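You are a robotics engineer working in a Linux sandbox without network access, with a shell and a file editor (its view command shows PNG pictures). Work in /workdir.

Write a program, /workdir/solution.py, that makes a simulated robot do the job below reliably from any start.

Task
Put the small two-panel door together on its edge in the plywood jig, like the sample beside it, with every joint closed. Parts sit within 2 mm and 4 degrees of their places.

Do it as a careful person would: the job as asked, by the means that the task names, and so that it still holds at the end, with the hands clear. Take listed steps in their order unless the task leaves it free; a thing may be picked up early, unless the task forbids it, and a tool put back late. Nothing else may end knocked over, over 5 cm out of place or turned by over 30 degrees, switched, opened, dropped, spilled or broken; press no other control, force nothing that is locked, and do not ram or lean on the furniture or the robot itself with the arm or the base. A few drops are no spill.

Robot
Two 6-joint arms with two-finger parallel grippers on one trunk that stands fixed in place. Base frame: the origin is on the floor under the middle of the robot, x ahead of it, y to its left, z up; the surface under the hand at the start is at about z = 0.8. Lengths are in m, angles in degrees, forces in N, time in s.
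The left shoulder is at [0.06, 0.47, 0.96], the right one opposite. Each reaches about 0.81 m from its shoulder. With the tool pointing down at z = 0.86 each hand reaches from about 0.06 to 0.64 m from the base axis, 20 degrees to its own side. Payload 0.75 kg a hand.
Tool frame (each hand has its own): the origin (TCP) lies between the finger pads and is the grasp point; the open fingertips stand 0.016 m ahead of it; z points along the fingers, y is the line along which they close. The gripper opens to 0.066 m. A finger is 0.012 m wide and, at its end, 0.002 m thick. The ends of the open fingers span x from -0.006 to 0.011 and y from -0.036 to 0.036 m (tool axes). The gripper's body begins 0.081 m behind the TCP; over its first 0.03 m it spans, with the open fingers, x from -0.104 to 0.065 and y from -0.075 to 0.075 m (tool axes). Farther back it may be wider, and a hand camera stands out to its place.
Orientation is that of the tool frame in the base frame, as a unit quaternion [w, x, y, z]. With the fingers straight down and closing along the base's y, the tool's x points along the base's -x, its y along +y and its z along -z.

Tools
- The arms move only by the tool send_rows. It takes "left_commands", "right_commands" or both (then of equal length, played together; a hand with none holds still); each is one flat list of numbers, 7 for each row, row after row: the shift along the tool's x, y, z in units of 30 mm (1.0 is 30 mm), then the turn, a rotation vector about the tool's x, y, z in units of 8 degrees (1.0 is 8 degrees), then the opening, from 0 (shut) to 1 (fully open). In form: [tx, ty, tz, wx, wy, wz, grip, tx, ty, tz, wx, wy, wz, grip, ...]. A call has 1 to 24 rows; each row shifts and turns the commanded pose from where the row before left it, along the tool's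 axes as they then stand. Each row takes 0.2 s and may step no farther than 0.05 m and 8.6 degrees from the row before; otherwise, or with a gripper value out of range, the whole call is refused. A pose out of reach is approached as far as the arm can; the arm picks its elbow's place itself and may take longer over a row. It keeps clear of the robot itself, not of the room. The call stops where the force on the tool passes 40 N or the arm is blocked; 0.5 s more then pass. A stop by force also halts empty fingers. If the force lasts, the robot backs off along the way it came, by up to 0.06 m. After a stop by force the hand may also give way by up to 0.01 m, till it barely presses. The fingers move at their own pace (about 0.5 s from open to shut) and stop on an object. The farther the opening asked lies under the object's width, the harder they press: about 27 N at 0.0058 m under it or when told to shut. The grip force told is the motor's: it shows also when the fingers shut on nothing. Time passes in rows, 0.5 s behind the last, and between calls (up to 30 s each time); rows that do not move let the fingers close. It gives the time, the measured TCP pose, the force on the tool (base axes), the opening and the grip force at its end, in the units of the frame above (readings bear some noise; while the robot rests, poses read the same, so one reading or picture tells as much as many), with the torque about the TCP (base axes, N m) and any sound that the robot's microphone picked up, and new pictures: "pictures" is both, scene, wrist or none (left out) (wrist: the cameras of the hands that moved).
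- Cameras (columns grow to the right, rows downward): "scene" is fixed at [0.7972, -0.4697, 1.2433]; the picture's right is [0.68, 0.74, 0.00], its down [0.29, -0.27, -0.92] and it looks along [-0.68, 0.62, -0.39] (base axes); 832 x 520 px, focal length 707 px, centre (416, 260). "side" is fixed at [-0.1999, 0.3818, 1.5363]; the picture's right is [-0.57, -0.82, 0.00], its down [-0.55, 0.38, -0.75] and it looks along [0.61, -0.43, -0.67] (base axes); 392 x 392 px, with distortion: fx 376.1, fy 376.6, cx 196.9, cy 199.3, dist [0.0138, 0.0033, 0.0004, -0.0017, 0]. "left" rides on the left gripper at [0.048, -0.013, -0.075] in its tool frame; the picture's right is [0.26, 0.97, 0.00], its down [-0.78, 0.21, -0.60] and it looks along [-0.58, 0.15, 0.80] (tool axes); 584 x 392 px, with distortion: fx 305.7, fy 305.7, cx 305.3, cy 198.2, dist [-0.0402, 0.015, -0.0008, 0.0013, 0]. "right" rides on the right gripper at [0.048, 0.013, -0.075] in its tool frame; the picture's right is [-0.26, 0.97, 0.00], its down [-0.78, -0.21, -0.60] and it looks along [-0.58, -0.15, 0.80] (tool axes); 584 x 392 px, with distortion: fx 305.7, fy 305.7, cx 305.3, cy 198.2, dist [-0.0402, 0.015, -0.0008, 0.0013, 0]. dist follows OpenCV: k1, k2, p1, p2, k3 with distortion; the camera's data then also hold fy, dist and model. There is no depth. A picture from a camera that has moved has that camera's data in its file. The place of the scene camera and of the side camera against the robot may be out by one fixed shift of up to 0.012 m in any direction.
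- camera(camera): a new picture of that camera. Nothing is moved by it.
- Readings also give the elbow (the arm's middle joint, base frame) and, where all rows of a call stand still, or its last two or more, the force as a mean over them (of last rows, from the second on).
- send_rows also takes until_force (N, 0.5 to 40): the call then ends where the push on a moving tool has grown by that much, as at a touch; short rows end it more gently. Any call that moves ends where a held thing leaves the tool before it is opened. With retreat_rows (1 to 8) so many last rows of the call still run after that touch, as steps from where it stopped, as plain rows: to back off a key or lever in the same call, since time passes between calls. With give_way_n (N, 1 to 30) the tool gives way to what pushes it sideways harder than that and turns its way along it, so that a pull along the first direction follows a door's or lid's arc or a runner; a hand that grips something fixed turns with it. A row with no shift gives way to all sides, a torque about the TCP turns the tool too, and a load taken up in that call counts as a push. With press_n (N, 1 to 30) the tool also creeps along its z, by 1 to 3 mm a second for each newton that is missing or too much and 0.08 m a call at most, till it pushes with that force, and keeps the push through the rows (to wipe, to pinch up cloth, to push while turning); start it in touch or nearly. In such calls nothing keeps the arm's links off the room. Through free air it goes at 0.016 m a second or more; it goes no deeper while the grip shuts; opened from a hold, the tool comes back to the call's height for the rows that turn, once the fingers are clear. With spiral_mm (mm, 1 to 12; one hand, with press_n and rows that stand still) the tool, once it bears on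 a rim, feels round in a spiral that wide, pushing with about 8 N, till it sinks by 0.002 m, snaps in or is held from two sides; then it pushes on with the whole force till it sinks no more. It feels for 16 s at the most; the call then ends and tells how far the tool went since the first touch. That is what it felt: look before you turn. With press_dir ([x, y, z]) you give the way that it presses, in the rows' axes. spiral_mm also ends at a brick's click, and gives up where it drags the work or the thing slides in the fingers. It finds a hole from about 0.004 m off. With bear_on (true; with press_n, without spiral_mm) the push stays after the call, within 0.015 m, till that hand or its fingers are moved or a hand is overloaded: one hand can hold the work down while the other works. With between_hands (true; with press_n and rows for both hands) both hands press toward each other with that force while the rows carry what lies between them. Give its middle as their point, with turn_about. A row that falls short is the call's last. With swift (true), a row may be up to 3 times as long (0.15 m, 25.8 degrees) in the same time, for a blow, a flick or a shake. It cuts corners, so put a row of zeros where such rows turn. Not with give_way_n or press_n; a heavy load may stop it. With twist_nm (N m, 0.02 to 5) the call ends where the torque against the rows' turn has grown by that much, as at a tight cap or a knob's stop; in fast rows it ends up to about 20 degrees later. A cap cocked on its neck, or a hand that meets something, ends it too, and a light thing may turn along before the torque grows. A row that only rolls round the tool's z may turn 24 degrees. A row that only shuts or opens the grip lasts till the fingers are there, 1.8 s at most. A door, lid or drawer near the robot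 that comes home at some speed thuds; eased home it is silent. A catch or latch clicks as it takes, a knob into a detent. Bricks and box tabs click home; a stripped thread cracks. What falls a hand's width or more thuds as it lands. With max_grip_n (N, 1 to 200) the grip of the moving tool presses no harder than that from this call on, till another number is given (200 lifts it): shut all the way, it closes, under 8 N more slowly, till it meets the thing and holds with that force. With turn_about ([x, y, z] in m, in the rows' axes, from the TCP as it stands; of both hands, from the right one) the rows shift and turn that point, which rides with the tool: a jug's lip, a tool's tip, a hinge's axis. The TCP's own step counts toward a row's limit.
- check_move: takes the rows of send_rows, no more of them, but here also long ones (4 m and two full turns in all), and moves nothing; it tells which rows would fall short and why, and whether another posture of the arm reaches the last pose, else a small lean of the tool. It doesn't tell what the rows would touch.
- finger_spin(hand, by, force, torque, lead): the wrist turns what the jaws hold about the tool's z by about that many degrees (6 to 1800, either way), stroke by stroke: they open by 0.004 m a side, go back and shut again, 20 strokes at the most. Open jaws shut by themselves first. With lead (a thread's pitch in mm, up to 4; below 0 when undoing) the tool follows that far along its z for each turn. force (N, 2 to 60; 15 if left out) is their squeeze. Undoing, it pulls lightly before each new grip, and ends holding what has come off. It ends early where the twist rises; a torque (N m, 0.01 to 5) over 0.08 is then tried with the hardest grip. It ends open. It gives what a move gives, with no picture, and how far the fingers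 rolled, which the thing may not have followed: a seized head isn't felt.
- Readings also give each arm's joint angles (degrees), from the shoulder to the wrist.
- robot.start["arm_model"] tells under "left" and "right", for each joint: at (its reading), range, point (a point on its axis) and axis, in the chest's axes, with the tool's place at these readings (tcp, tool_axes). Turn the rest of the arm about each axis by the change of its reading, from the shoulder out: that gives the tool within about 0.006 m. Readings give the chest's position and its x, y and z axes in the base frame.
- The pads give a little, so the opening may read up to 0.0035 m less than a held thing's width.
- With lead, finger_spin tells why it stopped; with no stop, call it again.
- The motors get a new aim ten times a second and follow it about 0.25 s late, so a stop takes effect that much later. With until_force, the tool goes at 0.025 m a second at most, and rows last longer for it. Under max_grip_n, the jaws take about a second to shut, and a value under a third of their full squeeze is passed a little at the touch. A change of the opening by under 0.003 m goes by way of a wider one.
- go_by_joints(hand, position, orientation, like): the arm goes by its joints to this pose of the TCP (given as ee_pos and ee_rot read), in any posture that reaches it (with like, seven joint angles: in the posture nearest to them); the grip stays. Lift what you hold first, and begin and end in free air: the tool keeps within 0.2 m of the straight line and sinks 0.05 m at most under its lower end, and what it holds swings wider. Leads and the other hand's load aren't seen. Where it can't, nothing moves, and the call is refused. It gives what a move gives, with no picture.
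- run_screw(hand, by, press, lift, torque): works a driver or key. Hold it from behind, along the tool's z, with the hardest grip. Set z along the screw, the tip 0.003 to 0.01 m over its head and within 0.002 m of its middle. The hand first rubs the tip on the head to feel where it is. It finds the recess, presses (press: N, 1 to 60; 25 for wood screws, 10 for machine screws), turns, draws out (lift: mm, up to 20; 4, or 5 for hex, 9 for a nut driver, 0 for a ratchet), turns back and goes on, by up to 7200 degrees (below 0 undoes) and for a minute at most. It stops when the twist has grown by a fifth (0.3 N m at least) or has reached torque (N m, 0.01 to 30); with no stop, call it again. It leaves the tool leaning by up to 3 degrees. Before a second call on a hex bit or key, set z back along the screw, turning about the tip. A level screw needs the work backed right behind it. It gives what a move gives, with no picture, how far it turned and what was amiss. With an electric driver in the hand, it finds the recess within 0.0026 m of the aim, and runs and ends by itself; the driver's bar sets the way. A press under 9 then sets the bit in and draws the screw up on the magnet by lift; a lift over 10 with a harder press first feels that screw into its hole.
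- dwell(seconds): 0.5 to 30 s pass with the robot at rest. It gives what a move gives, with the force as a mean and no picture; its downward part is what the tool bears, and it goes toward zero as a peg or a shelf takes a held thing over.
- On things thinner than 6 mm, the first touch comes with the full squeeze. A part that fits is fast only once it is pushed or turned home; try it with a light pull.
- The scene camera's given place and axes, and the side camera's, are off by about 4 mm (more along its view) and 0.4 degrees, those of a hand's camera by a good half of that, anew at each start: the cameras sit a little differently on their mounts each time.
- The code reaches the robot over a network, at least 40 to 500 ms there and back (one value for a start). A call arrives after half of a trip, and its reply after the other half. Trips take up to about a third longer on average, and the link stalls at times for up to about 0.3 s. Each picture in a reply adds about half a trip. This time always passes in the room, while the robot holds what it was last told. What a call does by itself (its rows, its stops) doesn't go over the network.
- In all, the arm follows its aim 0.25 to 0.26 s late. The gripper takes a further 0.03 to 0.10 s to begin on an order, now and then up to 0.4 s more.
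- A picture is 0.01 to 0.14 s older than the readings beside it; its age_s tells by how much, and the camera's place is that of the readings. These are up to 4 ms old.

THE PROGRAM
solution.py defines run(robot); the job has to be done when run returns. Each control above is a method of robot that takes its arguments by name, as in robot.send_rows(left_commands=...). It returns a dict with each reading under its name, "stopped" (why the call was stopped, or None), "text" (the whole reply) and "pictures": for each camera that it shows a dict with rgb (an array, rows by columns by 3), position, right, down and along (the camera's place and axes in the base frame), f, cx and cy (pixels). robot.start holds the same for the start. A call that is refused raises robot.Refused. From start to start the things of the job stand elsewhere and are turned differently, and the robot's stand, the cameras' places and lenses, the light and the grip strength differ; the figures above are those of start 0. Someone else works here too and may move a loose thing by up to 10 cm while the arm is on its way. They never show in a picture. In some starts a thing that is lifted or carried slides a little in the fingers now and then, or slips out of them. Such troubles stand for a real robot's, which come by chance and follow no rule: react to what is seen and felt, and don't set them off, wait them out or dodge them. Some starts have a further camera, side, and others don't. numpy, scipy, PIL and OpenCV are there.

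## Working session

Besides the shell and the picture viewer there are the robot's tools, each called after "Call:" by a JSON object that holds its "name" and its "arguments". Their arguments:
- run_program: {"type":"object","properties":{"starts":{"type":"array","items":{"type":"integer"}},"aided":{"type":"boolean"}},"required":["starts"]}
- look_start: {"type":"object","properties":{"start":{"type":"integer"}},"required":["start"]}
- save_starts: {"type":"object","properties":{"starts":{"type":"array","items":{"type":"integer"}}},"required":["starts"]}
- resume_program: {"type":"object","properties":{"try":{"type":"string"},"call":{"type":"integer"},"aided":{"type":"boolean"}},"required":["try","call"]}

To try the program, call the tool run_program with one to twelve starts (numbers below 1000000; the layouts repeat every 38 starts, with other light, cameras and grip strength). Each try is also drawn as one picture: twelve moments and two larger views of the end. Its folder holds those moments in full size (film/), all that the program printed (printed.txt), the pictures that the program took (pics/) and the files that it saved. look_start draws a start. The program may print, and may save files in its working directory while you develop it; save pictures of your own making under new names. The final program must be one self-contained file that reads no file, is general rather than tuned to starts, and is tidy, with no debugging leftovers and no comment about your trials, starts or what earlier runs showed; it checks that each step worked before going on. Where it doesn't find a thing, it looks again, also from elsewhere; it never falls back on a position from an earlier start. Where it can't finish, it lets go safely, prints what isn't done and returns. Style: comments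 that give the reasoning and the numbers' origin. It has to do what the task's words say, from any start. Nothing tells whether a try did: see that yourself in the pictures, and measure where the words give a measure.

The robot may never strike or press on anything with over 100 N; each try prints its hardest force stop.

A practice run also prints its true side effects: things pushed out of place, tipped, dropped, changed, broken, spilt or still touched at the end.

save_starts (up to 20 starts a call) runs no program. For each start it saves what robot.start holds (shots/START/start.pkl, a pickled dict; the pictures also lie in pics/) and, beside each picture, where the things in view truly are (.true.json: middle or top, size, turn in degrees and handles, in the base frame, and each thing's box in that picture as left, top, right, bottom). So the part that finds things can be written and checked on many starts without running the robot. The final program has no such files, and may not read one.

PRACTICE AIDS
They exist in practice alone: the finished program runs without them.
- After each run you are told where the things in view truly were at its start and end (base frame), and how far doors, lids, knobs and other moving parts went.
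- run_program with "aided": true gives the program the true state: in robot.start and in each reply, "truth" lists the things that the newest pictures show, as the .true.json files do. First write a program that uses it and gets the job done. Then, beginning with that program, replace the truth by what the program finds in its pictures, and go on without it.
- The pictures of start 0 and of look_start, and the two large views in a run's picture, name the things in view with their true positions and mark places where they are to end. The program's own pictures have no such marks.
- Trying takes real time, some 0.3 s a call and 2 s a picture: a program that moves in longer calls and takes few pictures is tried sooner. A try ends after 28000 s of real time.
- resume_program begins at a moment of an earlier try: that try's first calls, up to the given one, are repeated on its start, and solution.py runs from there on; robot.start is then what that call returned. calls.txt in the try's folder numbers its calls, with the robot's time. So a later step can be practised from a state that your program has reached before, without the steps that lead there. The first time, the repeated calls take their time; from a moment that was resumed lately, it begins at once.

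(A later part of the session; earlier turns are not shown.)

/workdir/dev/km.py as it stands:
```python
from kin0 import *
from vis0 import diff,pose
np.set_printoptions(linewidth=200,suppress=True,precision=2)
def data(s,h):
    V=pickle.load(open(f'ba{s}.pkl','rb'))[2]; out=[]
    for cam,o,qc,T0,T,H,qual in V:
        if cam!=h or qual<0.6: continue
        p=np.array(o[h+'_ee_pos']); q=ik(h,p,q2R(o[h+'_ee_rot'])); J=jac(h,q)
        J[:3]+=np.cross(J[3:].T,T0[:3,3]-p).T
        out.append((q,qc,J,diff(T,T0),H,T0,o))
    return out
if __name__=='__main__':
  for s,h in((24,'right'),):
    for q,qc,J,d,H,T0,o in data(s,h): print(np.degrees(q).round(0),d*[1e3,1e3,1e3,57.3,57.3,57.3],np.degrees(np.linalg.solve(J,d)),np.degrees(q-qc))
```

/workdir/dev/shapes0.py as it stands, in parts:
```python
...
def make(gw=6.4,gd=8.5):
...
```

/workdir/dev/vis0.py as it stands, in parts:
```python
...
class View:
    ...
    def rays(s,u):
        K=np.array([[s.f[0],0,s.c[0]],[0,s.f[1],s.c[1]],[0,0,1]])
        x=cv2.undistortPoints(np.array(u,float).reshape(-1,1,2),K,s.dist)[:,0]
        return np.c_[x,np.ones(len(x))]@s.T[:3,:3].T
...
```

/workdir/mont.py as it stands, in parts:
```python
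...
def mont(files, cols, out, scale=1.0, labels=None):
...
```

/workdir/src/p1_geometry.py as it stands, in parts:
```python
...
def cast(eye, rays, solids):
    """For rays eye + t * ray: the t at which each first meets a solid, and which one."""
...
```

View /workdir/start0/pics/000_scene.png

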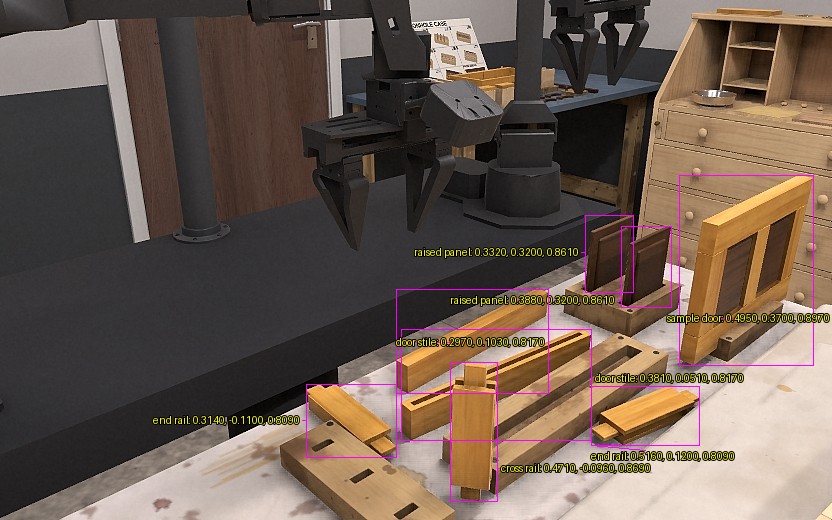

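```bash
cd /workdir; cat dev/kin0.py dev/shapes0.py dev/km2.py mont.py; python3 -c "
import pickle
s=pickle.load(open('shots/3/start.pkl','rb'))
for k,v in s.items():
    if k not in('pictures',): print(k,str(v)[:1500])
"; cat shots/3/pics/000_scene.true.json | head -60
```

```text
import numpy as np
from base0 import *
SH={'left':np.array([0.06,0.47,0.9602]),'right':np.array([0.06,-0.47,0.9602])}
L1,B1,L2,L3=0.30585,np.radians(11.227),0.3,0.2
R0=np.array([[0,0,1.],[0,1,0],[-1,0,0]])
def canon(h,q):
    q=np.radians([q[0],q[1],q[3],q[4],q[5],q[6]])
    return q*([-1,1,1,-1,1,-1] if h=='left' else 1)
def rx(a): return rv([a,0,0])
def ry(a): return rv([0,a,0])
def rz(a): return rv([0,0,a])
def fk(h,q):
    A=rz(q[0]); e=SH[h]+A@np.array([np.sin(q[1]+B1),0,np.cos(q[1]+B1)])*L1
    F=A@ry(q[1]+q[2]-np.pi/2); w=e+F[:,0]*L2
    R=F@rx(q[3])@ry(q[4])@rx(q[5])@R0
    return w+R[:,2]*L3,R
def ik(h,p,R):
    w=p-R[:,2]*L3-SH[h]; a1=np.arctan2(w[1],w[0]); r=np.hypot(w[0],w[1]); d=np.hypot(r,w[2])
    c=(d*d-L1*L1-L2*L2)/(2*L1*L2)
    if abs(c)>1: return None
    g=np.arccos(c); a3=g+B1
    a2=np.arctan2(r,w[2])-np.arctan2(L2*np.sin(g),L1+L2*np.cos(g))-B1
    M=(rz(a1)@ry(a2+a3-np.pi/2)).T@R@R0.T
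    return np.array([a1,a2,a3,np.arctan2(M[1,0],-M[2,0]),np.arccos(np.clip(M[0,0],-1,1)),np.arctan2(M[0,1],M[0,2])])
def jac(h,q):
    p,R=fk(h,q); J=np.zeros((6,6))
    for i in range(6):
        d=np.zeros(6); d[i]=1e-6; p2,R2=fk(h,q+d)
        J[:3,i]=(p2-p)/1e-6; J[3:,i]=Rot.from_matrix(R2@R.T).as_rotvec()/1e-6
    return J
from vis0 import *
def make(gw=6.4,gd=8.5):
  return dict(
  stile=Shape('maple',[box(260,18,35)],[box(244.4,gw,(17.5-gd,17.5))]+[box(x,gw,(-2.5,17.5)) for x in((-122.2,-102.8),18.6,(102.8,122.2))]),
  end=Shape('maple',[box(35,18,100),box(18.4,5.2,138)],[box((9.2,17.5),gw,100)],0.35),
  cross=Shape('maple',[box(34,18,100),box(17.6,5.2,138)],[box((8.8,17),gw,100),box((-17,-8.8),gw,100)],0.35),
  panel=Shape('walnut',[box(93,5.2,115),box(68.5,13,90.5)],ease=0.3),
  jig=Shape('ply',[box(296,67.4,(0,27))],[box(262,20,(8,27))],0.15),
  prack=Shape('ply',[box(125,100,(0,35))],[box(96.3,y,(4,35)) for y in((-35.2,-20.8),(20.8,35.2))],0.15),
  rrack=Shape('ply',[box(170,60,(0,23))],[box((x-3.8,x+3.8),21,(4,23)) for x in(-58,0,58)],0.15),
  sample=Shape('maple',[box(260,18,170)],[box(x,y,100) for x in((-95,-17),(17,95)) for y in((-9,-3),(3,9))],0.1),
  )
def Rz(d): return rot([0,0,np.radians(d)])
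def truth_pose(t):
    R=Rz(t['yaw'])@rot([np.radians(t['tilt']),0,0]); return pose(R,t['centre'])
def world(truth,S):
    W={}
    for i,t in enumerate(truth):
        k={'door stile':'stile','end rail':'end','cross rail':'cross','raised panel':'panel','sample door':'sample'}.get(t['name'])
        if k: W[k+str(i)]=[k,truth_pose(t)]
        if k=='sample': x,y,_=t['centre']
    W['jig']=['jig',pose(Rz(90),[x-.045,y-.3,.8])]; W['prack']=['prack',pose(Rz(90),[x-.135,y-.05,.8])]; W['rrack']=['rrack',pose(Rz(0),[x-.09,y-.535,.8])]
    return W
from km import *
def sk(r): return np.array([[0,-r[2],r[1]],[r[2],0,-r[0]],[-r[1],r[0],0]])
def grav(h,q):
    # rough gravity torques on joints 2..5 (unit: about N m)
    def U(q):
        A=rz(q[0]); e=A@np.array([np.sin(q[1]+B1),0,np.cos(q[1]+B1)])*L1
        F=A@ry(q[1]+q[2]-np.pi/2); w=e+F[:,0]*L2; p,R=fk(h,q)
        return 9.8*(0.8*e[2]*0.7+0.75*(e[2]+w[2])/2+0.8*(w+R[:,2]*0.07)[2])
    return np.array([-(U(q+d)-U(q))/1e-5 for d in np.eye(6)*1e-5])
def feats(h,q,qc,J,T0,use):
    F={}; p=T0[:3,3]; Rt=fk(h,q)[1]; g=grav(h,q)
    F['off']=(J,[.03]*6)
    B=np.eye(6); B[:3,3:]=-sk(p-SH[h]); F['base']=(B,[.004]*3+[.02]*3)
    M=np.zeros((6,6)); M[:3,:3]=Rt; M[3:,3:]=Rt; F['mount']=(M,[.003]*3+[.005]*3)
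    F['grav']=((J*g)[:,1:5],[.004,.004,.02,.02])
    F['gain']=(J*(q-np.radians([0,15,85,0,80,0])),[.01]*6)
    F['sin']=(np.c_[J*np.sin(q),J*np.cos(q)],[.01]*12)
    F['sin2']=(np.c_[J*np.sin(2*q),J*np.cos(2*q)],[.005]*12)
    F['lag']=(J*(q-qc),[.5]*6)
    F['sgn']=(J*np.sign(q-qc),[.005]*6)
    F['gsgn']=((J*np.tanh(g/0.05))[:,3:5],[.01]*2)
    A=rz(q[0]); U=A@ry(q[1]); Fo=A@ry(q[1]+q[2]-np.pi/2); Fw=Fo@rx(q[3]); Fv=Fw@ry(q[4])
    e=SH[h]+A@np.array([np.sin(q[1]+B1),0,np.cos(q[1]+B1)])*L1; w=e+Fo[:,0]*L2
    def lk(R,o):
        B=np.eye(6); B[:3,3:]=-sk(p-o); M=np.zeros((6,6)); M[:3,:3]=R; M[3:,3:]=R; return B@M
    Ls=[lk(A,SH[h]),lk(U,e),lk(Fo,w),lk(Fw,w),lk(Fv,w)]
    F['len']=(np.concatenate([l[:,:3] for l in Ls],1),[.002]*15)
    F['twist']=(np.concatenate([l[:,3:] for l in Ls],1),[.005]*15)
    return np.concatenate([F[k][0] for k in use],1),np.concatenate([F[k][1] for k in use])
def fit(D,h,use):
    A=[feats(h,q,qc,J,T0,use) for q,qc,J,d,H,T0,o in D]; sig=A[0][1]; A=[a[0] for a in A]
    N=np.diag(np.array([3e-4]*3+[.002]*3)**2)
    Wt=[np.linalg.inv(np.linalg.inv(x[4])+N) for x in D]
    Hs=[a.T@w@a for a,w in zip(A,Wt)]; bs=[a.T@w@x[3] for a,w,x in zip(A,Wt,D)]
    H=sum(Hs)+np.diag(1/sig**2); b=sum(bs); x=np.linalg.solve(H,b); E=[]
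    for a,hh,bb,dd in zip(A,Hs,bs,D):
        e=dd[3]-a@np.linalg.solve(H-hh,b-bb); Rt=fk(h,dd[0])[1]
        e[:3]+=np.cross(e[3:],Rt@[-.048,0,.075]); E.append(e)
    return x,np.array(E)*[1e3,1e3,1e3,57.3,57.3,57.3]
if __name__=='__main__':
  DD={(s,h):data(s,h) for s in(1,12,24) for h in('right','left')}
  for use in(['off','mount'],['base','mount'],['off','base','mount'],['off','base','mount','grav'],['off','base','mount','grav','gain'],['off','base','mount','grav','sin'],['off','base','mount','grav','lag'],['off','base','mount','grav','sgn'],['off','base','mount','grav','gsgn'],['off','base','mount','grav','len'],['off','base','mount','grav','twist'],['off','base','mount','grav','len','twist','sin','sin2','gain','lag','gsgn']):
    E=np.concatenate([fit(D,h,use)[1] for (s,h),D in DD.items()]); print(use,1.48*np.median(np.abs(E),0))
  for (s,h),D in DD.items():
    x,E=fit(D,h,['off','base','mount','grav']); print(s,h,'off',np.degrees(x[:6]),'base',x[6:9]*1e3,np.degrees(x[9:12]),'mount',x[12:15]*1e3,np.degrees(x[15:18]),'g',np.degrees(x[18:]))
import sys, cv2, numpy as np
def mont(files, cols, out, scale=1.0, labels=None):
    ims=[cv2.imread(f) if isinstance(f,str) else f for f in files]
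    h=max(i.shape[0] for i in ims); w=max(i.shape[1] for i in ims)
    rows=(len(ims)+cols-1)//cols
    M=np.zeros((rows*h,cols*w,3),np.uint8)
    for k,i in enumerate(ims):
        M[(k//cols)*h:(k//cols)*h+i.shape[0],(k%cols)*w:(k%cols)*w+i.shape[1]]=i
        if labels: cv2.putText(M,str(labels[k]),((k%cols)*w+5,(k//cols)*h+22),0,0.7,(0,255,0),2)
    if scale!=1: M=cv2.resize(M,None,fx=scale,fy=scale,interpolation=cv2.INTER_AREA if scale<1 else cv2.INTER_CUBIC)
    cv2.imwrite(out,M)
stopped None
text t: 0.0
left_ee_pos: [0.3506, 0.0329, 1.0164]
left_ee_rot: [-0.006, 0.002, 1.0, 0.007]
left_ft_force: [0.3, -0.4, 1.3]
left_ft_torque: [0.01, 0.02, 0.01]
left_finger_gap: 0.0659
left_grasp_force: 0.1
left_joint angles: [56.3, 38.9, 0.0, 39.6, 0.1, 102.6, 56.1]
left_elbow: [0.1901, 0.2751, 1.1558]
right_ee_pos: [0.3955, -0.4692, 1.0353]
right_ee_rot: [-0.007, 0.0, 1.0, 0.0]
right_ft_force: [-0.3, -0.5, 0.5]
right_ft_torque: [0.02, 0.01, 0.0]
right_finger_gap: 0.0659
right_grasp_force: 0.1
right_joint angles: [0.1, -3.8, 0.0, 99.2, 0.0, 85.4, 0.1]
right_elbow: [0.0999, -0.4702, 1.2628]
chest position: [-0.0001, 0.0002, 0.9599]
chest axes: [[1.0, 0.0, 0.0], [0.0, 1.0, 0.0], [0.0, 0.0, 1.0]]
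t 0.0
left_ee_pos [0.3506, 0.0329, 1.0164]
left_ee_rot [-0.006, 0.002, 1.0, 0.007]
left_ft_force [0.3, -0.4, 1.3]
left_ft_torque [0.01, 0.02, 0.01]
left_finger_gap 0.0659
left_grasp_force 0.1
left_joint angles [56.3, 38.9, 0.0, 39.6, 0.1, 102.6, 56.1]
left_elbow [0.1901, 0.2751, 1.1558]
right_ee_pos [0.3955, -0.4692, 1.0353]
right_ee_rot [-0.007, 0.0, 1.0, 0.0]
right_ft_force [-0.3, -0.5, 0.5]
right_ft_torque [0.02, 0.01, 0.0]
right_finger_gap 0.0659
right_grasp_force 0.1
right_joint angles [0.1, -3.8, 0.0, 99.2, 0.0, 85.4, 0.1]
right_elbow [0.0999, -0.4702, 1.2628]
chest position [-0.0001, 0.0002, 0.9599]
chest axes [[1.0, 0.0, 0.0], [0.0, 1.0, 0.0], [0.0, 0.0, 1.0]]
arm_model {'left': {'at': [56.34, 38.89, 0.01, 39.58, 0.12, 102.61, 56.12], 'range': [[-175.0, 175.0], [-104.0, 70.0], [0.0, 0.0], [2.0, 178.0], [-175.0, 175.0], [-105.0, 126.0], [-175.0, 175.0]], 'point': [[0.06, 0.47, -0.048], [0.06, 0.47, 0.0], [0.06, 0.47, 0.0], [0.1901, 0.2746, 0.1961], [0.2987, 0.1115, 0.2361], [0.353, 0.03, 0.256], [0.3517, 0.0315, 0.1513]], 'axis': [[0.0, 0.0, -1.0], [0.8323, 0.5543, 0.0], [0.0, 0.0, 0.0], [0.8323, 0.5543, 0.0], [-0.5431, 0.8156, -0.1998], [0.8326, 0.5539, -0.0021], [0.0122, -0.0145, 0.9998]], 'slides': [False, False, False, False, False, False, False], 'tcp': [0.3506, 0.0329, 0.0563], 'tool_axes': [[-0.9999, 0.0035, 0.0115], [0.0036, 0.9999, 0.0145], [-0.0114, 0.0145, -0.9998]]}, 'right': {'at': [0.13, -3.8, 0.0, 99.23, -0.01, 85.38, 0.08], 'range': [[-175.0, 175.0], [-104.0, 70.0], [0.0, 0.0], [2.0, 178.0], [-175.0, 175.0], [-105.0, 126.0], [-175.0, 175.0]], 'point': [[0.06, -0.47, -0.0481], [0.06, -0.47, 0.0], [0.06, -0.47, 0.0], [0.0995, -0.4699, 0.3033], [0.2986, -0.4695, 0.2843], [0.3982, -0.4692, 0.2749], [0.3967, -0.4693, 0.1701]], 'axis': [[0.0, 0.0, 1.0],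 [-0.0023, 1.0, 0.0], [0.0, 0.0, 0.0], [-0.0023, 1.0, 0.0], [0.9955, 0.0023, -0.0947], [-0.0023, 1.0, -0.0002], [-0.0142, -0.0003, -0.9999]], 'slides': [False, False, False, False, False, False, False], 'tcp': [0.3954, -0.4693, 0.0752], 'tool_axes': [[-0.9999, -0.0001, 0.0134], [-0.0001, 1.0, -0.0003], [-0.0134, -0.0003, -0.9999]]}}
{"time_s": 0.0, "things": [{"name": "door stile", "centre": [0.321, -0.102, 0.817], "size": [0.26, 0.018, 0.035], "yaw": -93.0, "tilt": 0, "foot_top_z": [0.8, 0.835], "box": [391, 297, 444, 356]}, {"name": "end rail", "centre": [0.482, -0.307, 0.819], "size": [0.035, 0.018, 0.138], "yaw": -163.0, "tilt": 90, "foot_top_z": [0.8, 0.839], "box": [520, 330, 589, 366]}, {"name": "end rail", "centre": [0.242, -0.402, 0.809], "size": [0.035, 0.018, 0.138], "yaw": 60.0, "tilt": 90, "foot_top_z": [0.8, 0.818], "box": [396, 384, 486, 410]}, {"name": "cross rail", "centre": [0.424, -0.387, 0.809], "size": [0.034, 0.018, 0.138], "yaw": 79.0, "tilt": 90, "foot_top_z": [0.8, 0.818], "box": [500, 365, 592, 388]}, {"name": "raised panel", "centre": [0.282, 0.17, 0.861], "size": [0.093, 0.013, 0.115], "yaw": -90.0, "tilt": 0, "foot_top_z": [0.804, 0.919], "box": [347, 241, 362, 288]}, {"name": "raised panel", "centre": [0.338, 0.17, 0.861], "size": [0.093, 0.013, 0.115], "yaw": -90.0, "tilt": 0, "foot_top_z": [0.804, 0.919], "box": [372, 239, 388, 286]}, {"name": "door stile", "centre": [0.27, -0.042, 0.817], "size": [0.26, 0.018, 0.035], "yaw": -95.0, "tilt": 180, "foot_top_z": [0.8, 0.835], "box": [360, 292, 401, 350]}, {"name": "sample door", "centre": [0.445, 0.22, 0.897], "size": [0.26, 0.018, 0.17], "yaw": -90.0, "tilt": 0, "foot_top_z": [0.812, 0.982], "box": [396, 204, 444, 295]}, {"name": "dyed maple slat", "centre": [0.56, -0.595, 0.828], "size": [0.54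, 0.08, 0.012], "yaw": -89.0, "tilt": 0, "foot_top_z": [0.822, 0.834], "box": [579, 336, 832, 486]}, {"name": "paper-wrapped board", "centre": [0.702, 0.012, 0.815], "size": [0.646, 0.4, 0.031], "yaw": -90.0, "tilt": 0, "foot_top_z": [0.8, 0.831], "box": [444, 255, 755, 354]}, {"name": "small pigeonhole drawer", "centre": [0.75, 0.04, 0.857], "size": [0.16, 0.2, 0.053], "yaw": -178.0, "tilt": 0, "foot_top_z": [0.831, 0.884], "box": [523, 249, 582, 295]}]}
```

```bash
cd /workdir; python3 -c "
from mont import mont
import pickle
ims=[pickle.load(open(f'shots/{s}/start.pkl','rb'))['pictures']['scene']['rgb'][...,::-1].copy() for s in range(1,21)]
mont(ims,4,'v/a.png',0.55,list(range(1,21)))
ims=[pickle.load(open(f'shots/{s}/start.pkl','rb'))['pictures'][c]['rgb'][...,::-1].copy() for s in range(1,11) for c in('left','right')]
mont(ims,4,'v/b.png',0.7,[s for s in range(1,11) for c in 'lr'])
"
```

```text
(no output)
```

View /workdir/v/a.png

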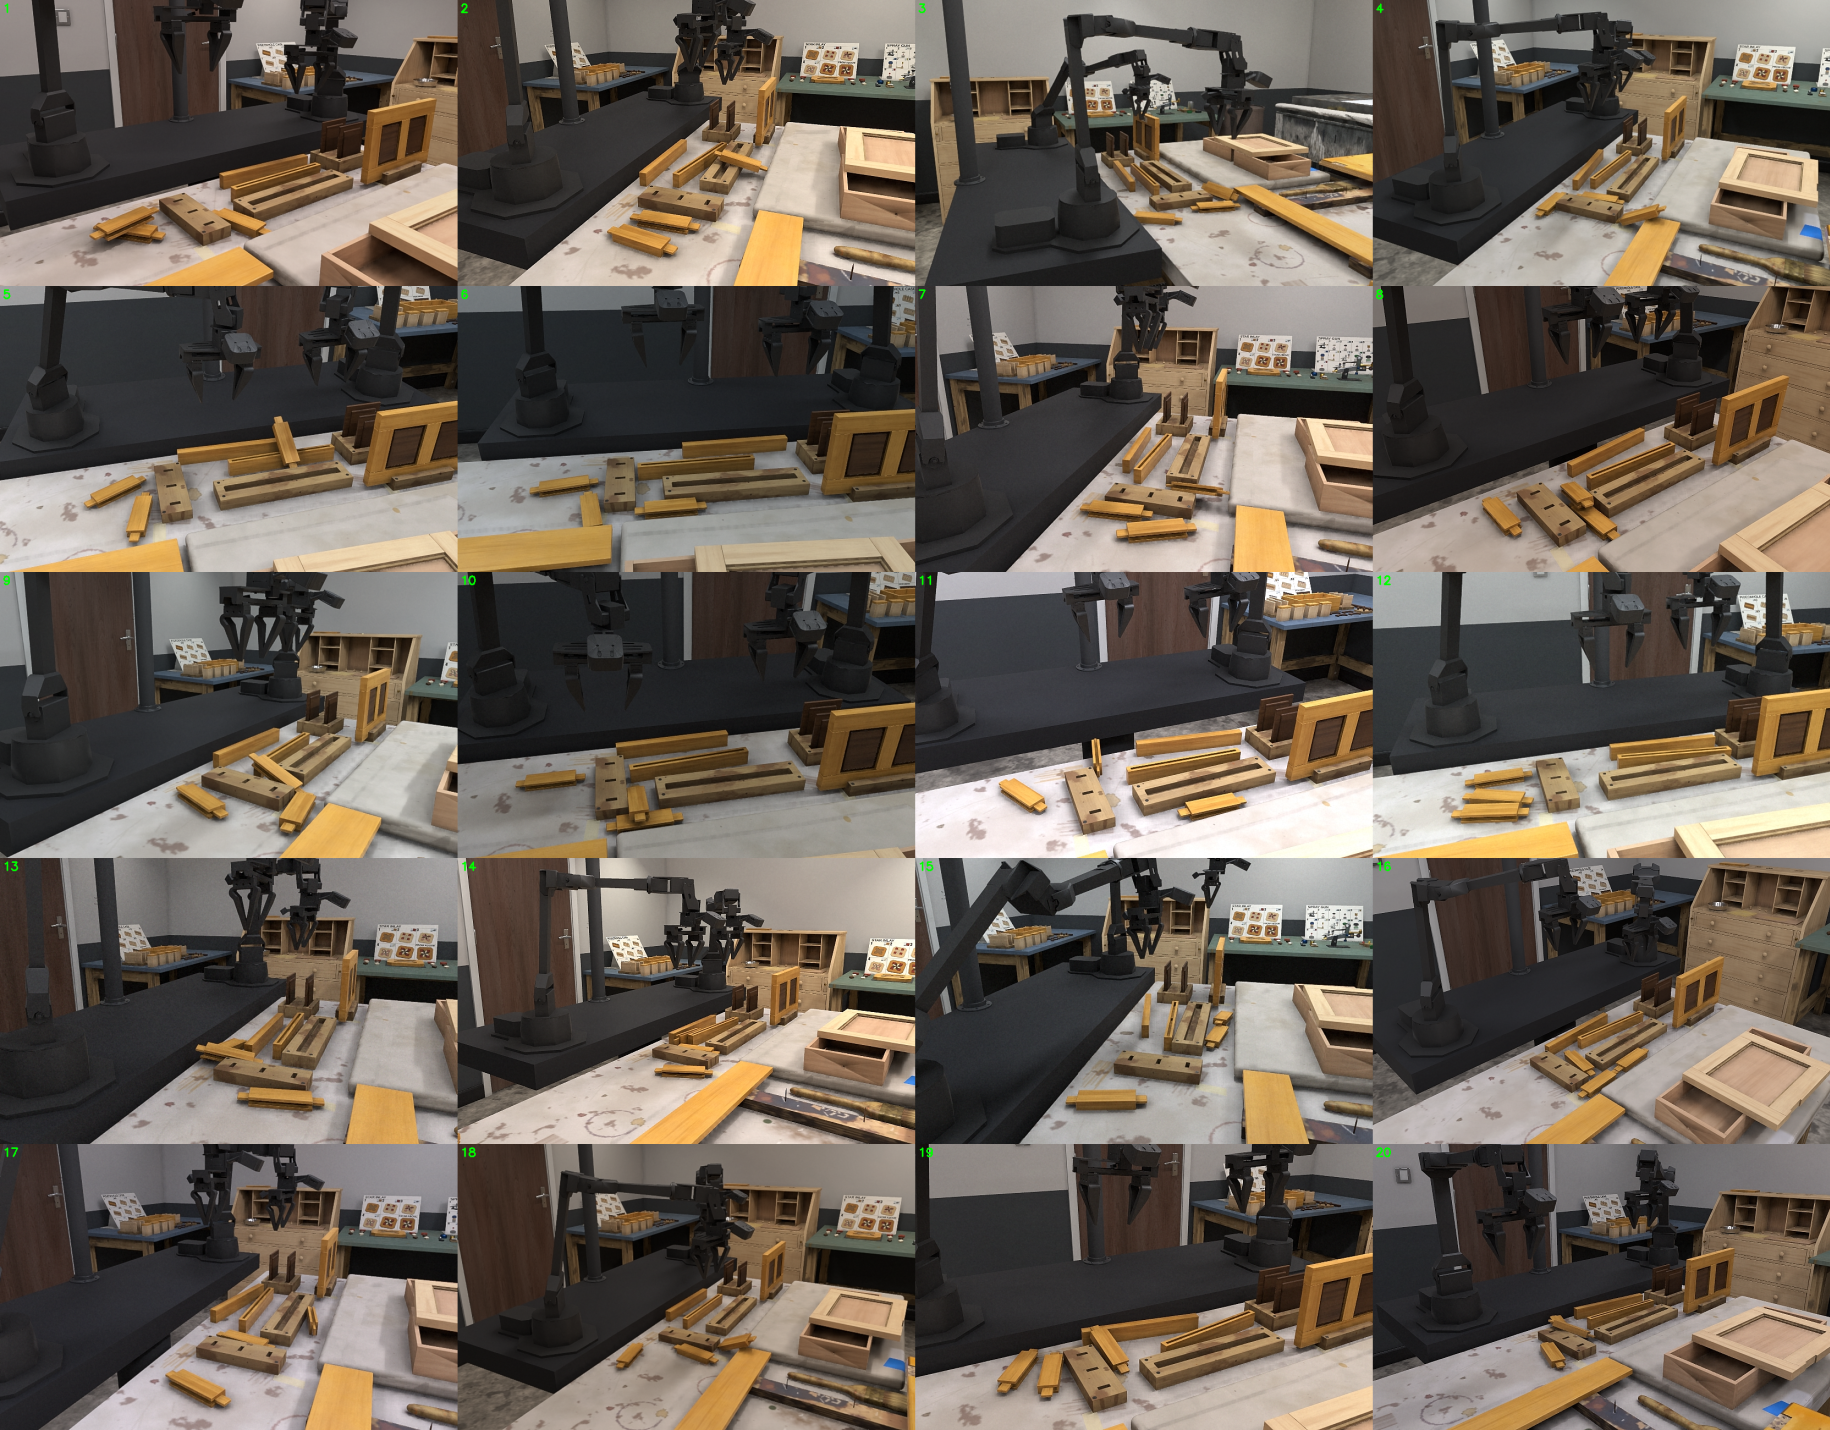

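View /workdir/v/b.png

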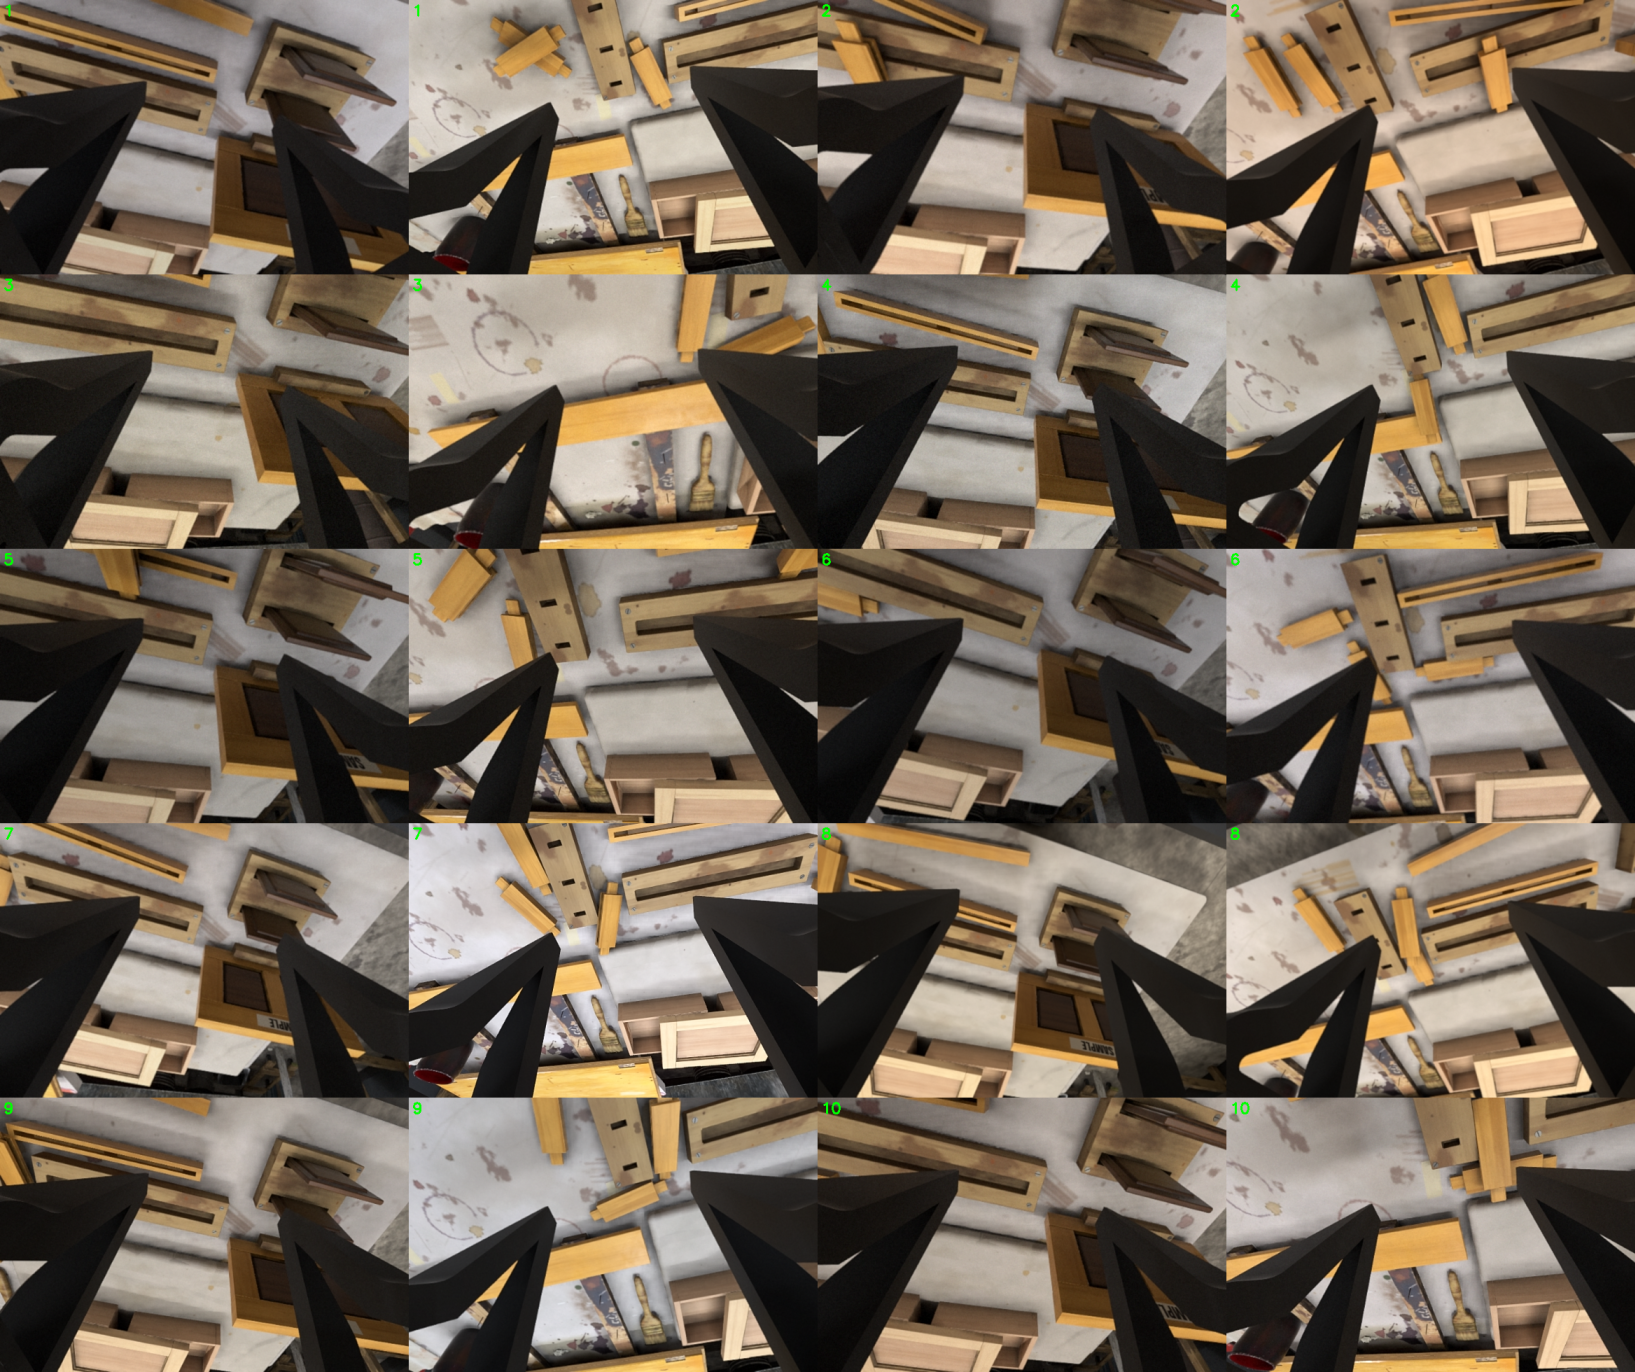

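```bash
mkdir -p /workdir/dev && cd /workdir/dev && cat > col.py <<'EOF'
from shapes0 import *
np.set_printoptions(linewidth=200,suppress=True,precision=2)
S=make()
for s in (1,12,24):
    st,rec=pickle.load(open(f'../runs/005_start{s}/rec.pkl','rb'))
    Ts,W=pickle.load(open(f'ba{s}.pkl','rb'))[:2]
    names=list(W); things=[(S[k],T) for k,T in W.values()]
    acc={}; i=0
    for h,q,o in rec:
        for c,p in o['pictures'].items():
            T=Ts[i]; i+=1
            if i%3 and c!='scene': continue
            v=View(p,c!='scene'); v.T=T
            g=np.stack(np.meshgrid(np.arange(0,v.w,3),np.arange(0,v.h,3)),-1); d=v.rays(g.reshape(-1,2))
            t,who=cast(T[:3,3],d,things); X=T[:3,3]+d*((0.8-T[2,3])/d[:,2])[:,None]
            jx=W['jig'][1][0,3]
            lab=np.where(who>=0,who,np.where((abs(X[:,0]-jx+0.05)<0.13)&(abs(X[:,1]+0.1)<0.35)&(d[:,2]<0),100,101)).reshape(g.shape[:2]).astype(np.float32)
            ok=(cv2.erode(lab,np.ones((3,3)))==cv2.dilate(lab,np.ones((3,3))))&~v.hidden[::3,::3]
            im=cv2.GaussianBlur(v.rgb.astype(np.float32),(0,0),0.8)[::3,::3]
            for l in np.unique(lab[ok]).astype(int):
                if l==101 or l<100 and names[l].startswith('sample'): continue
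                acc.setdefault((c,'bench' if l==100 else things[l][0].wood),[]).append(im[ok&(lab==l)])
            if c!='scene': acc.setdefault((c,'finger'),[]).append(im[cv2.erode(v.hidden.astype(np.uint8),np.ones((15,15)))[::3,::3]>0])
    for k in sorted(acc):
        a=np.concatenate(acc[k])+1; L=np.log(a); P=[2,10,50,90,98]
        print(s,k,'lum',np.percentile(a.max(1),P).round(),'R/B',np.percentile(L[:,0]-L[:,2],P),'R/G',np.percentile(L[:,0]-L[:,1],P))
EOF
python3 col.py
```

```text
1 ('left', 'bench') lum [ 65. 124. 157. 177. 188.] R/B [0.01 0.01 0.03 0.06 0.64] R/G [0.02 0.02 0.03 0.05 0.26]
1 ('left', 'finger') lum [ 9. 15. 31. 57. 77.] R/B [-0.13 -0.11  0.03  0.15  0.3 ] R/G [-0.04 -0.02  0.04  0.11  0.18]
1 ('left', 'maple') lum [ 74.  87. 162. 187. 194.] R/B [0.49 0.63 0.86 1.   1.21] R/G [0.22 0.25 0.29 0.35 0.4 ]
1 ('left', 'ply') lum [ 44.  72. 129. 165. 180.] R/B [0.42 0.43 0.47 0.61 0.95] R/G [0.15 0.16 0.19 0.26 0.37]
1 ('left', 'walnut') lum [ 22.  27.  38.  85. 116.] R/B [0.21 0.31 0.67 0.99 1.22] R/G [0.16 0.2  0.33 0.46 0.59]
1 ('right', 'bench') lum [108. 145. 189. 214. 227.] R/B [0.08 0.08 0.1  0.15 0.26] R/G [0.03 0.03 0.04 0.07 0.12]
1 ('right', 'finger') lum [14. 21. 38. 59. 78.] R/B [-0.04 -0.02  0.14  0.29  0.37] R/G [-0.03 -0.    0.06  0.13  0.17]
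1 ('right', 'maple') lum [ 81. 111. 198. 231. 240.] R/B [0.55 0.67 0.92 1.06 1.53] R/G [0.21 0.24 0.29 0.36 0.44]
1 ('right', 'ply') lum [ 49.  76. 169. 205. 218.] R/B [0.48 0.49 0.54 0.73 1.04] R/G [0.16 0.17 0.19 0.29 0.39]
1 ('right', 'walnut') lum [30. 39. 55. 85. 99.] R/B [0.33 0.45 0.71 0.99 1.25] R/G [0.15 0.22 0.34 0.42 0.51]
1 ('scene', 'bench') lum [ 71. 152. 192. 210. 223.] R/B [0.11 0.11 0.13 0.22 0.66] R/G [0.07 0.08 0.09 0.12 0.29]
1 ('scene', 'maple') lum [ 59.  88. 133. 217. 224.] R/B [0.8  0.99 1.13 1.35 1.62] R/G [0.27 0.32 0.4  0.47 0.53]
1 ('scene', 'ply') lum [ 61.  73. 117. 187. 196.] R/B [0.5  0.53 0.66 0.79 0.89] R/G [0.21 0.21 0.28 0.34 0.39]
1 ('scene', 'walnut') lum [28. 34. 45. 55. 78.] R/B [0.61 0.83 0.93 1.07 1.31] R/G [0.34 0.44 0.47 0.52 0.62]
12 ('left', 'bench') lum [ 93. 124. 158. 191. 201.] R/B [0.03 0.04 0.06 0.1  0.31] R/G [0.01 0.01 0.02 0.05 0.1 ]
12 ('left', 'finger') lum [11. 18. 42. 60. 76.] R/B [-0.1  -0.08  0.02  0.19  0.27] R/G [-0.06 -0.04  0.    0.08  0.13]
12 ('left', 'maple') lum [ 67.  92. 166. 201. 211.] R/B [0.56 0.72 0.9  1.05 1.37] R/G [0.23 0.25 0.28 0.35 0.4 ]
12 ('left', 'ply') lum [ 47.  78. 142. 176. 187.] R/B [0.44 0.46 0.49 0.61 0.95] R/G [0.14 0.15 0.17 0.24 0.34]
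12 ('left', 'walnut') lum [ 26.  30.  42.  87. 113.] R/B [0.23 0.35 0.62 1.   1.21] R/G [0.14 0.19 0.29 0.42 0.5 ]
12 ('right', 'bench') lum [114. 144. 191. 220. 242.] R/B [0.07 0.08 0.1  0.18 0.3 ] R/G [0.04 0.04 0.05 0.08 0.14]
12 ('right', 'finger') lum [17. 22. 39. 60. 74.] R/B [-0.04  0.    0.15  0.3   0.39] R/G [-0.02  0.    0.07  0.15  0.19]
12 ('right', 'maple') lum [ 81. 139. 214. 237. 247.] R/B [0.7  0.81 0.94 1.04 1.34] R/G [0.26 0.28 0.3  0.34 0.42]
12 ('right', 'ply') lum [ 46.  84. 174. 198. 213.] R/B [0.47 0.5  0.54 0.69 1.14] R/G [0.17 0.18 0.2  0.28 0.42]
12 ('right', 'walnut') lum [36. 45. 62. 82. 91.] R/B [0.35 0.41 0.72 0.93 1.01] R/G [0.18 0.21 0.34 0.42 0.44]
12 ('scene', 'bench') lum [ 96. 167. 206. 228. 241.] R/B [0.01 0.01 0.03 0.12 0.43] R/G [-0.01 -0.    0.01  0.04  0.14]
12 ('scene', 'maple') lum [ 82. 117. 171. 239. 247.] R/B [0.75 0.9  1.02 1.21 1.44] R/G [0.22 0.25 0.3  0.37 0.39]
12 ('scene', 'ply') lum [ 79.  95. 152. 206. 213.] R/B [0.41 0.43 0.52 0.6  0.66] R/G [0.12 0.13 0.18 0.23 0.26]
12 ('scene', 'walnut') lum [34. 39. 57. 73. 91.] R/B [0.48 0.73 0.82 0.94 1.05] R/G [0.25 0.34 0.38 0.42 0.46]
24 ('left', 'bench') lum [106. 169. 212. 240. 254.] R/B [0.07 0.08 0.1  0.13 0.34] R/G [0.04 0.05 0.06 0.08 0.14]
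24 ('left', 'finger') lum [17. 25. 47. 71. 85.] R/B [-0.04 -0.02  0.08  0.22  0.3 ] R/G [-0.01  0.01  0.06  0.13  0.18]
24 ('left', 'maple') lum [ 73. 114. 189. 245. 256.] R/B [0.61 0.7  0.9  1.18 1.53] R/G [0.17 0.23 0.31 0.41 0.48]
24 ('left', 'ply') lum [ 71. 107. 178. 228. 235.] R/B [0.46 0.48 0.52 0.63 0.81] R/G [0.17 0.18 0.21 0.27 0.34]
24 ('left', 'walnut') lum [ 35.  43.  66. 118. 151.] R/B [0.27 0.38 0.64 0.95 1.15] R/G [0.18 0.22 0.32 0.44 0.52]
24 ('right', 'bench') lum [117. 161. 213. 237. 248.] R/B [0.06 0.07 0.08 0.12 0.29] R/G [0.04 0.04 0.05 0.07 0.13]
24 ('right', 'finger') lum [21. 26. 46. 72. 85.] R/B [-0.05 -0.04  0.13  0.26  0.32] R/G [-0.01  0.    0.08  0.14  0.18]
24 ('right', 'maple') lum [ 76. 124. 227. 255. 256.] R/B [0.55 0.71 0.89 1.05 1.57] R/G [0.21 0.24 0.29 0.36 0.48]
24 ('right', 'ply') lum [ 51.  72. 173. 216. 230.] R/B [0.46 0.47 0.52 0.71 1.15] R/G [0.17 0.18 0.2  0.3  0.46]
24 ('right', 'walnut') lum [ 29.  50.  60.  98. 111.] R/B [0.35 0.44 0.57 0.84 1.08] R/G [0.18 0.24 0.3  0.4  0.48]
24 ('scene', 'bench') lum [119. 179. 215. 222. 226.] R/B [0.09 0.09 0.11 0.14 0.23] R/G [0.05 0.06 0.07 0.08 0.14]
24 ('scene', 'maple') lum [ 90. 109. 171. 231. 237.] R/B [0.76 0.91 1.07 1.27 1.52] R/G [0.24 0.28 0.35 0.43 0.46]
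24 ('scene', 'ply') lum [ 72.  87. 141. 203. 214.] R/B [0.48 0.5  0.62 0.72 0.8 ] R/G [0.19 0.2  0.25 0.3  0.35]
24 ('scene', 'walnut') lum [33. 41. 54. 67. 87.] R/B [0.6  0.77 0.88 1.03 1.14] R/G [0.33 0.4  0.45 0.5  0.55]
```

```bash
cd /workdir/dev; cat km.py; python3 - <<'EOF'
import pickle,numpy as np
st,rec=pickle.load(open('../runs/005_start1/rec.pkl','rb'))
h,q,o=rec[3]
print(o['text'])
for c,p in o['pictures'].items(): print(c,{k:v for k,v in p.items() if k!='rgb'})
print({k:v for k,v in o.items() if k not in('pictures','text','truth')})
EOF
```

```text
from kin0 import *
from vis0 import diff,pose
np.set_printoptions(linewidth=200,suppress=True,precision=2)
def data(s,h):
    V=pickle.load(open(f'ba{s}.pkl','rb'))[2]; out=[]
    for cam,o,qc,T0,T,H,qual in V:
        if cam!=h or qual<0.6: continue
        p=np.array(o[h+'_ee_pos']); q=ik(h,p,q2R(o[h+'_ee_rot'])); J=jac(h,q)
        J[:3]+=np.cross(J[3:].T,T0[:3,3]-p).T
        out.append((q,qc,J,diff(T,T0),H,T0,o))
    return out
if __name__=='__main__':
  for s,h in((24,'right'),):
    for q,qc,J,d,H,T0,o in data(s,h): print(np.degrees(q).round(0),d*[1e3,1e3,1e3,57.3,57.3,57.3],np.degrees(np.linalg.solve(J,d)),np.degrees(q-qc))
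t: 22.7
left_ee_pos: [0.3005, 0.4529, 1.1477]
left_ee_rot: [-0.003, -0.002, 1.0, -0.007]
left_ft_force: [1.0, -0.7, -0.6]
left_mean force: [0.71, -0.3, -0.09]
left_ft_torque: [-0.01, -0.03, 0.03]
left_finger_gap: 0.066
left_grasp_force: 0.0
left_joint angles: [3.4, -19.8, 0.0, 93.3, 0.9, 106.8, 3.8]
left_elbow: [0.015, 0.4729, 1.2618]
right_ee_pos: [0.3517, -0.4728, 0.9842]
right_ee_rot: [-0.078, 0.838, -0.531, 0.095]
right_ft_force: [4.4, 0.4, 1.3]
right_mean force: [4.21, 0.16, 1.17]
right_ft_torque: [0.05, 0.2, 0.05]
right_finger_gap: 0.066
right_grasp_force: 0.1
right_joint angles: [-2.0, -19.6, 0.0, 126.0, 2.5, 59.6, -118.4]
right_elbow: [0.016, -0.4679, 1.2629]
right joints allow a turn about the tool's z of: [290.0, -50.0]
chest position: [-0.0, 0.0001, 0.9598]
chest axes: [[1.0, 0.0, 0.0], [0.0, 1.0, 0.0], [0.0, 0.0, 1.0]]
right {'position': array([ 0.343 , -0.5244,  1.0583]), 'right': array([-0.9529, -0.1803, -0.2441]), 'down': array([-0.2909,  0.7715,  0.5659]), 'along': array([ 0.0863,  0.6102, -0.7875]), 'f': 305.7, 'cx': 305.3, 'cy': 198.2, 'fy': 305.7, 'dist': array([-0.0402,  0.015 , -0.0008,  0.0013,  0.    ]), 'model': 'radial', 'age_s': 0.027}
{'stopped': None, 't': 22.7, 'left_ee_pos': [0.3005, 0.4529, 1.1477], 'left_ee_rot': [-0.003, -0.002, 1.0, -0.007], 'left_ft_force': [1.0, -0.7, -0.6], 'left_mean force': [0.71, -0.3, -0.09], 'left_ft_torque': [-0.01, -0.03, 0.03], 'left_finger_gap': 0.066, 'left_grasp_force': 0.0, 'left_joint angles': [3.4, -19.8, 0.0, 93.3, 0.9, 106.8, 3.8], 'left_elbow': [0.015, 0.4729, 1.2618], 'right_ee_pos': [0.3517, -0.4728, 0.9842], 'right_ee_rot': [-0.078, 0.838, -0.531, 0.095], 'right_ft_force': [4.4, 0.4, 1.3], 'right_mean force': [4.21, 0.16, 1.17], 'right_ft_torque': [0.05, 0.2, 0.05], 'right_finger_gap': 0.066, 'right_grasp_force':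 0.1, 'right_joint angles': [-2.0, -19.6, 0.0, 126.0, 2.5, 59.6, -118.4], 'right_elbow': [0.016, -0.4679, 1.2629], "right joints allow a turn about the tool's z of": [290.0, -50.0], 'chest position': [-0.0, 0.0001, 0.9598], 'chest axes': [[1.0, 0.0, 0.0], [0.0, 1.0, 0.0], [0.0, 0.0, 1.0]]}
```

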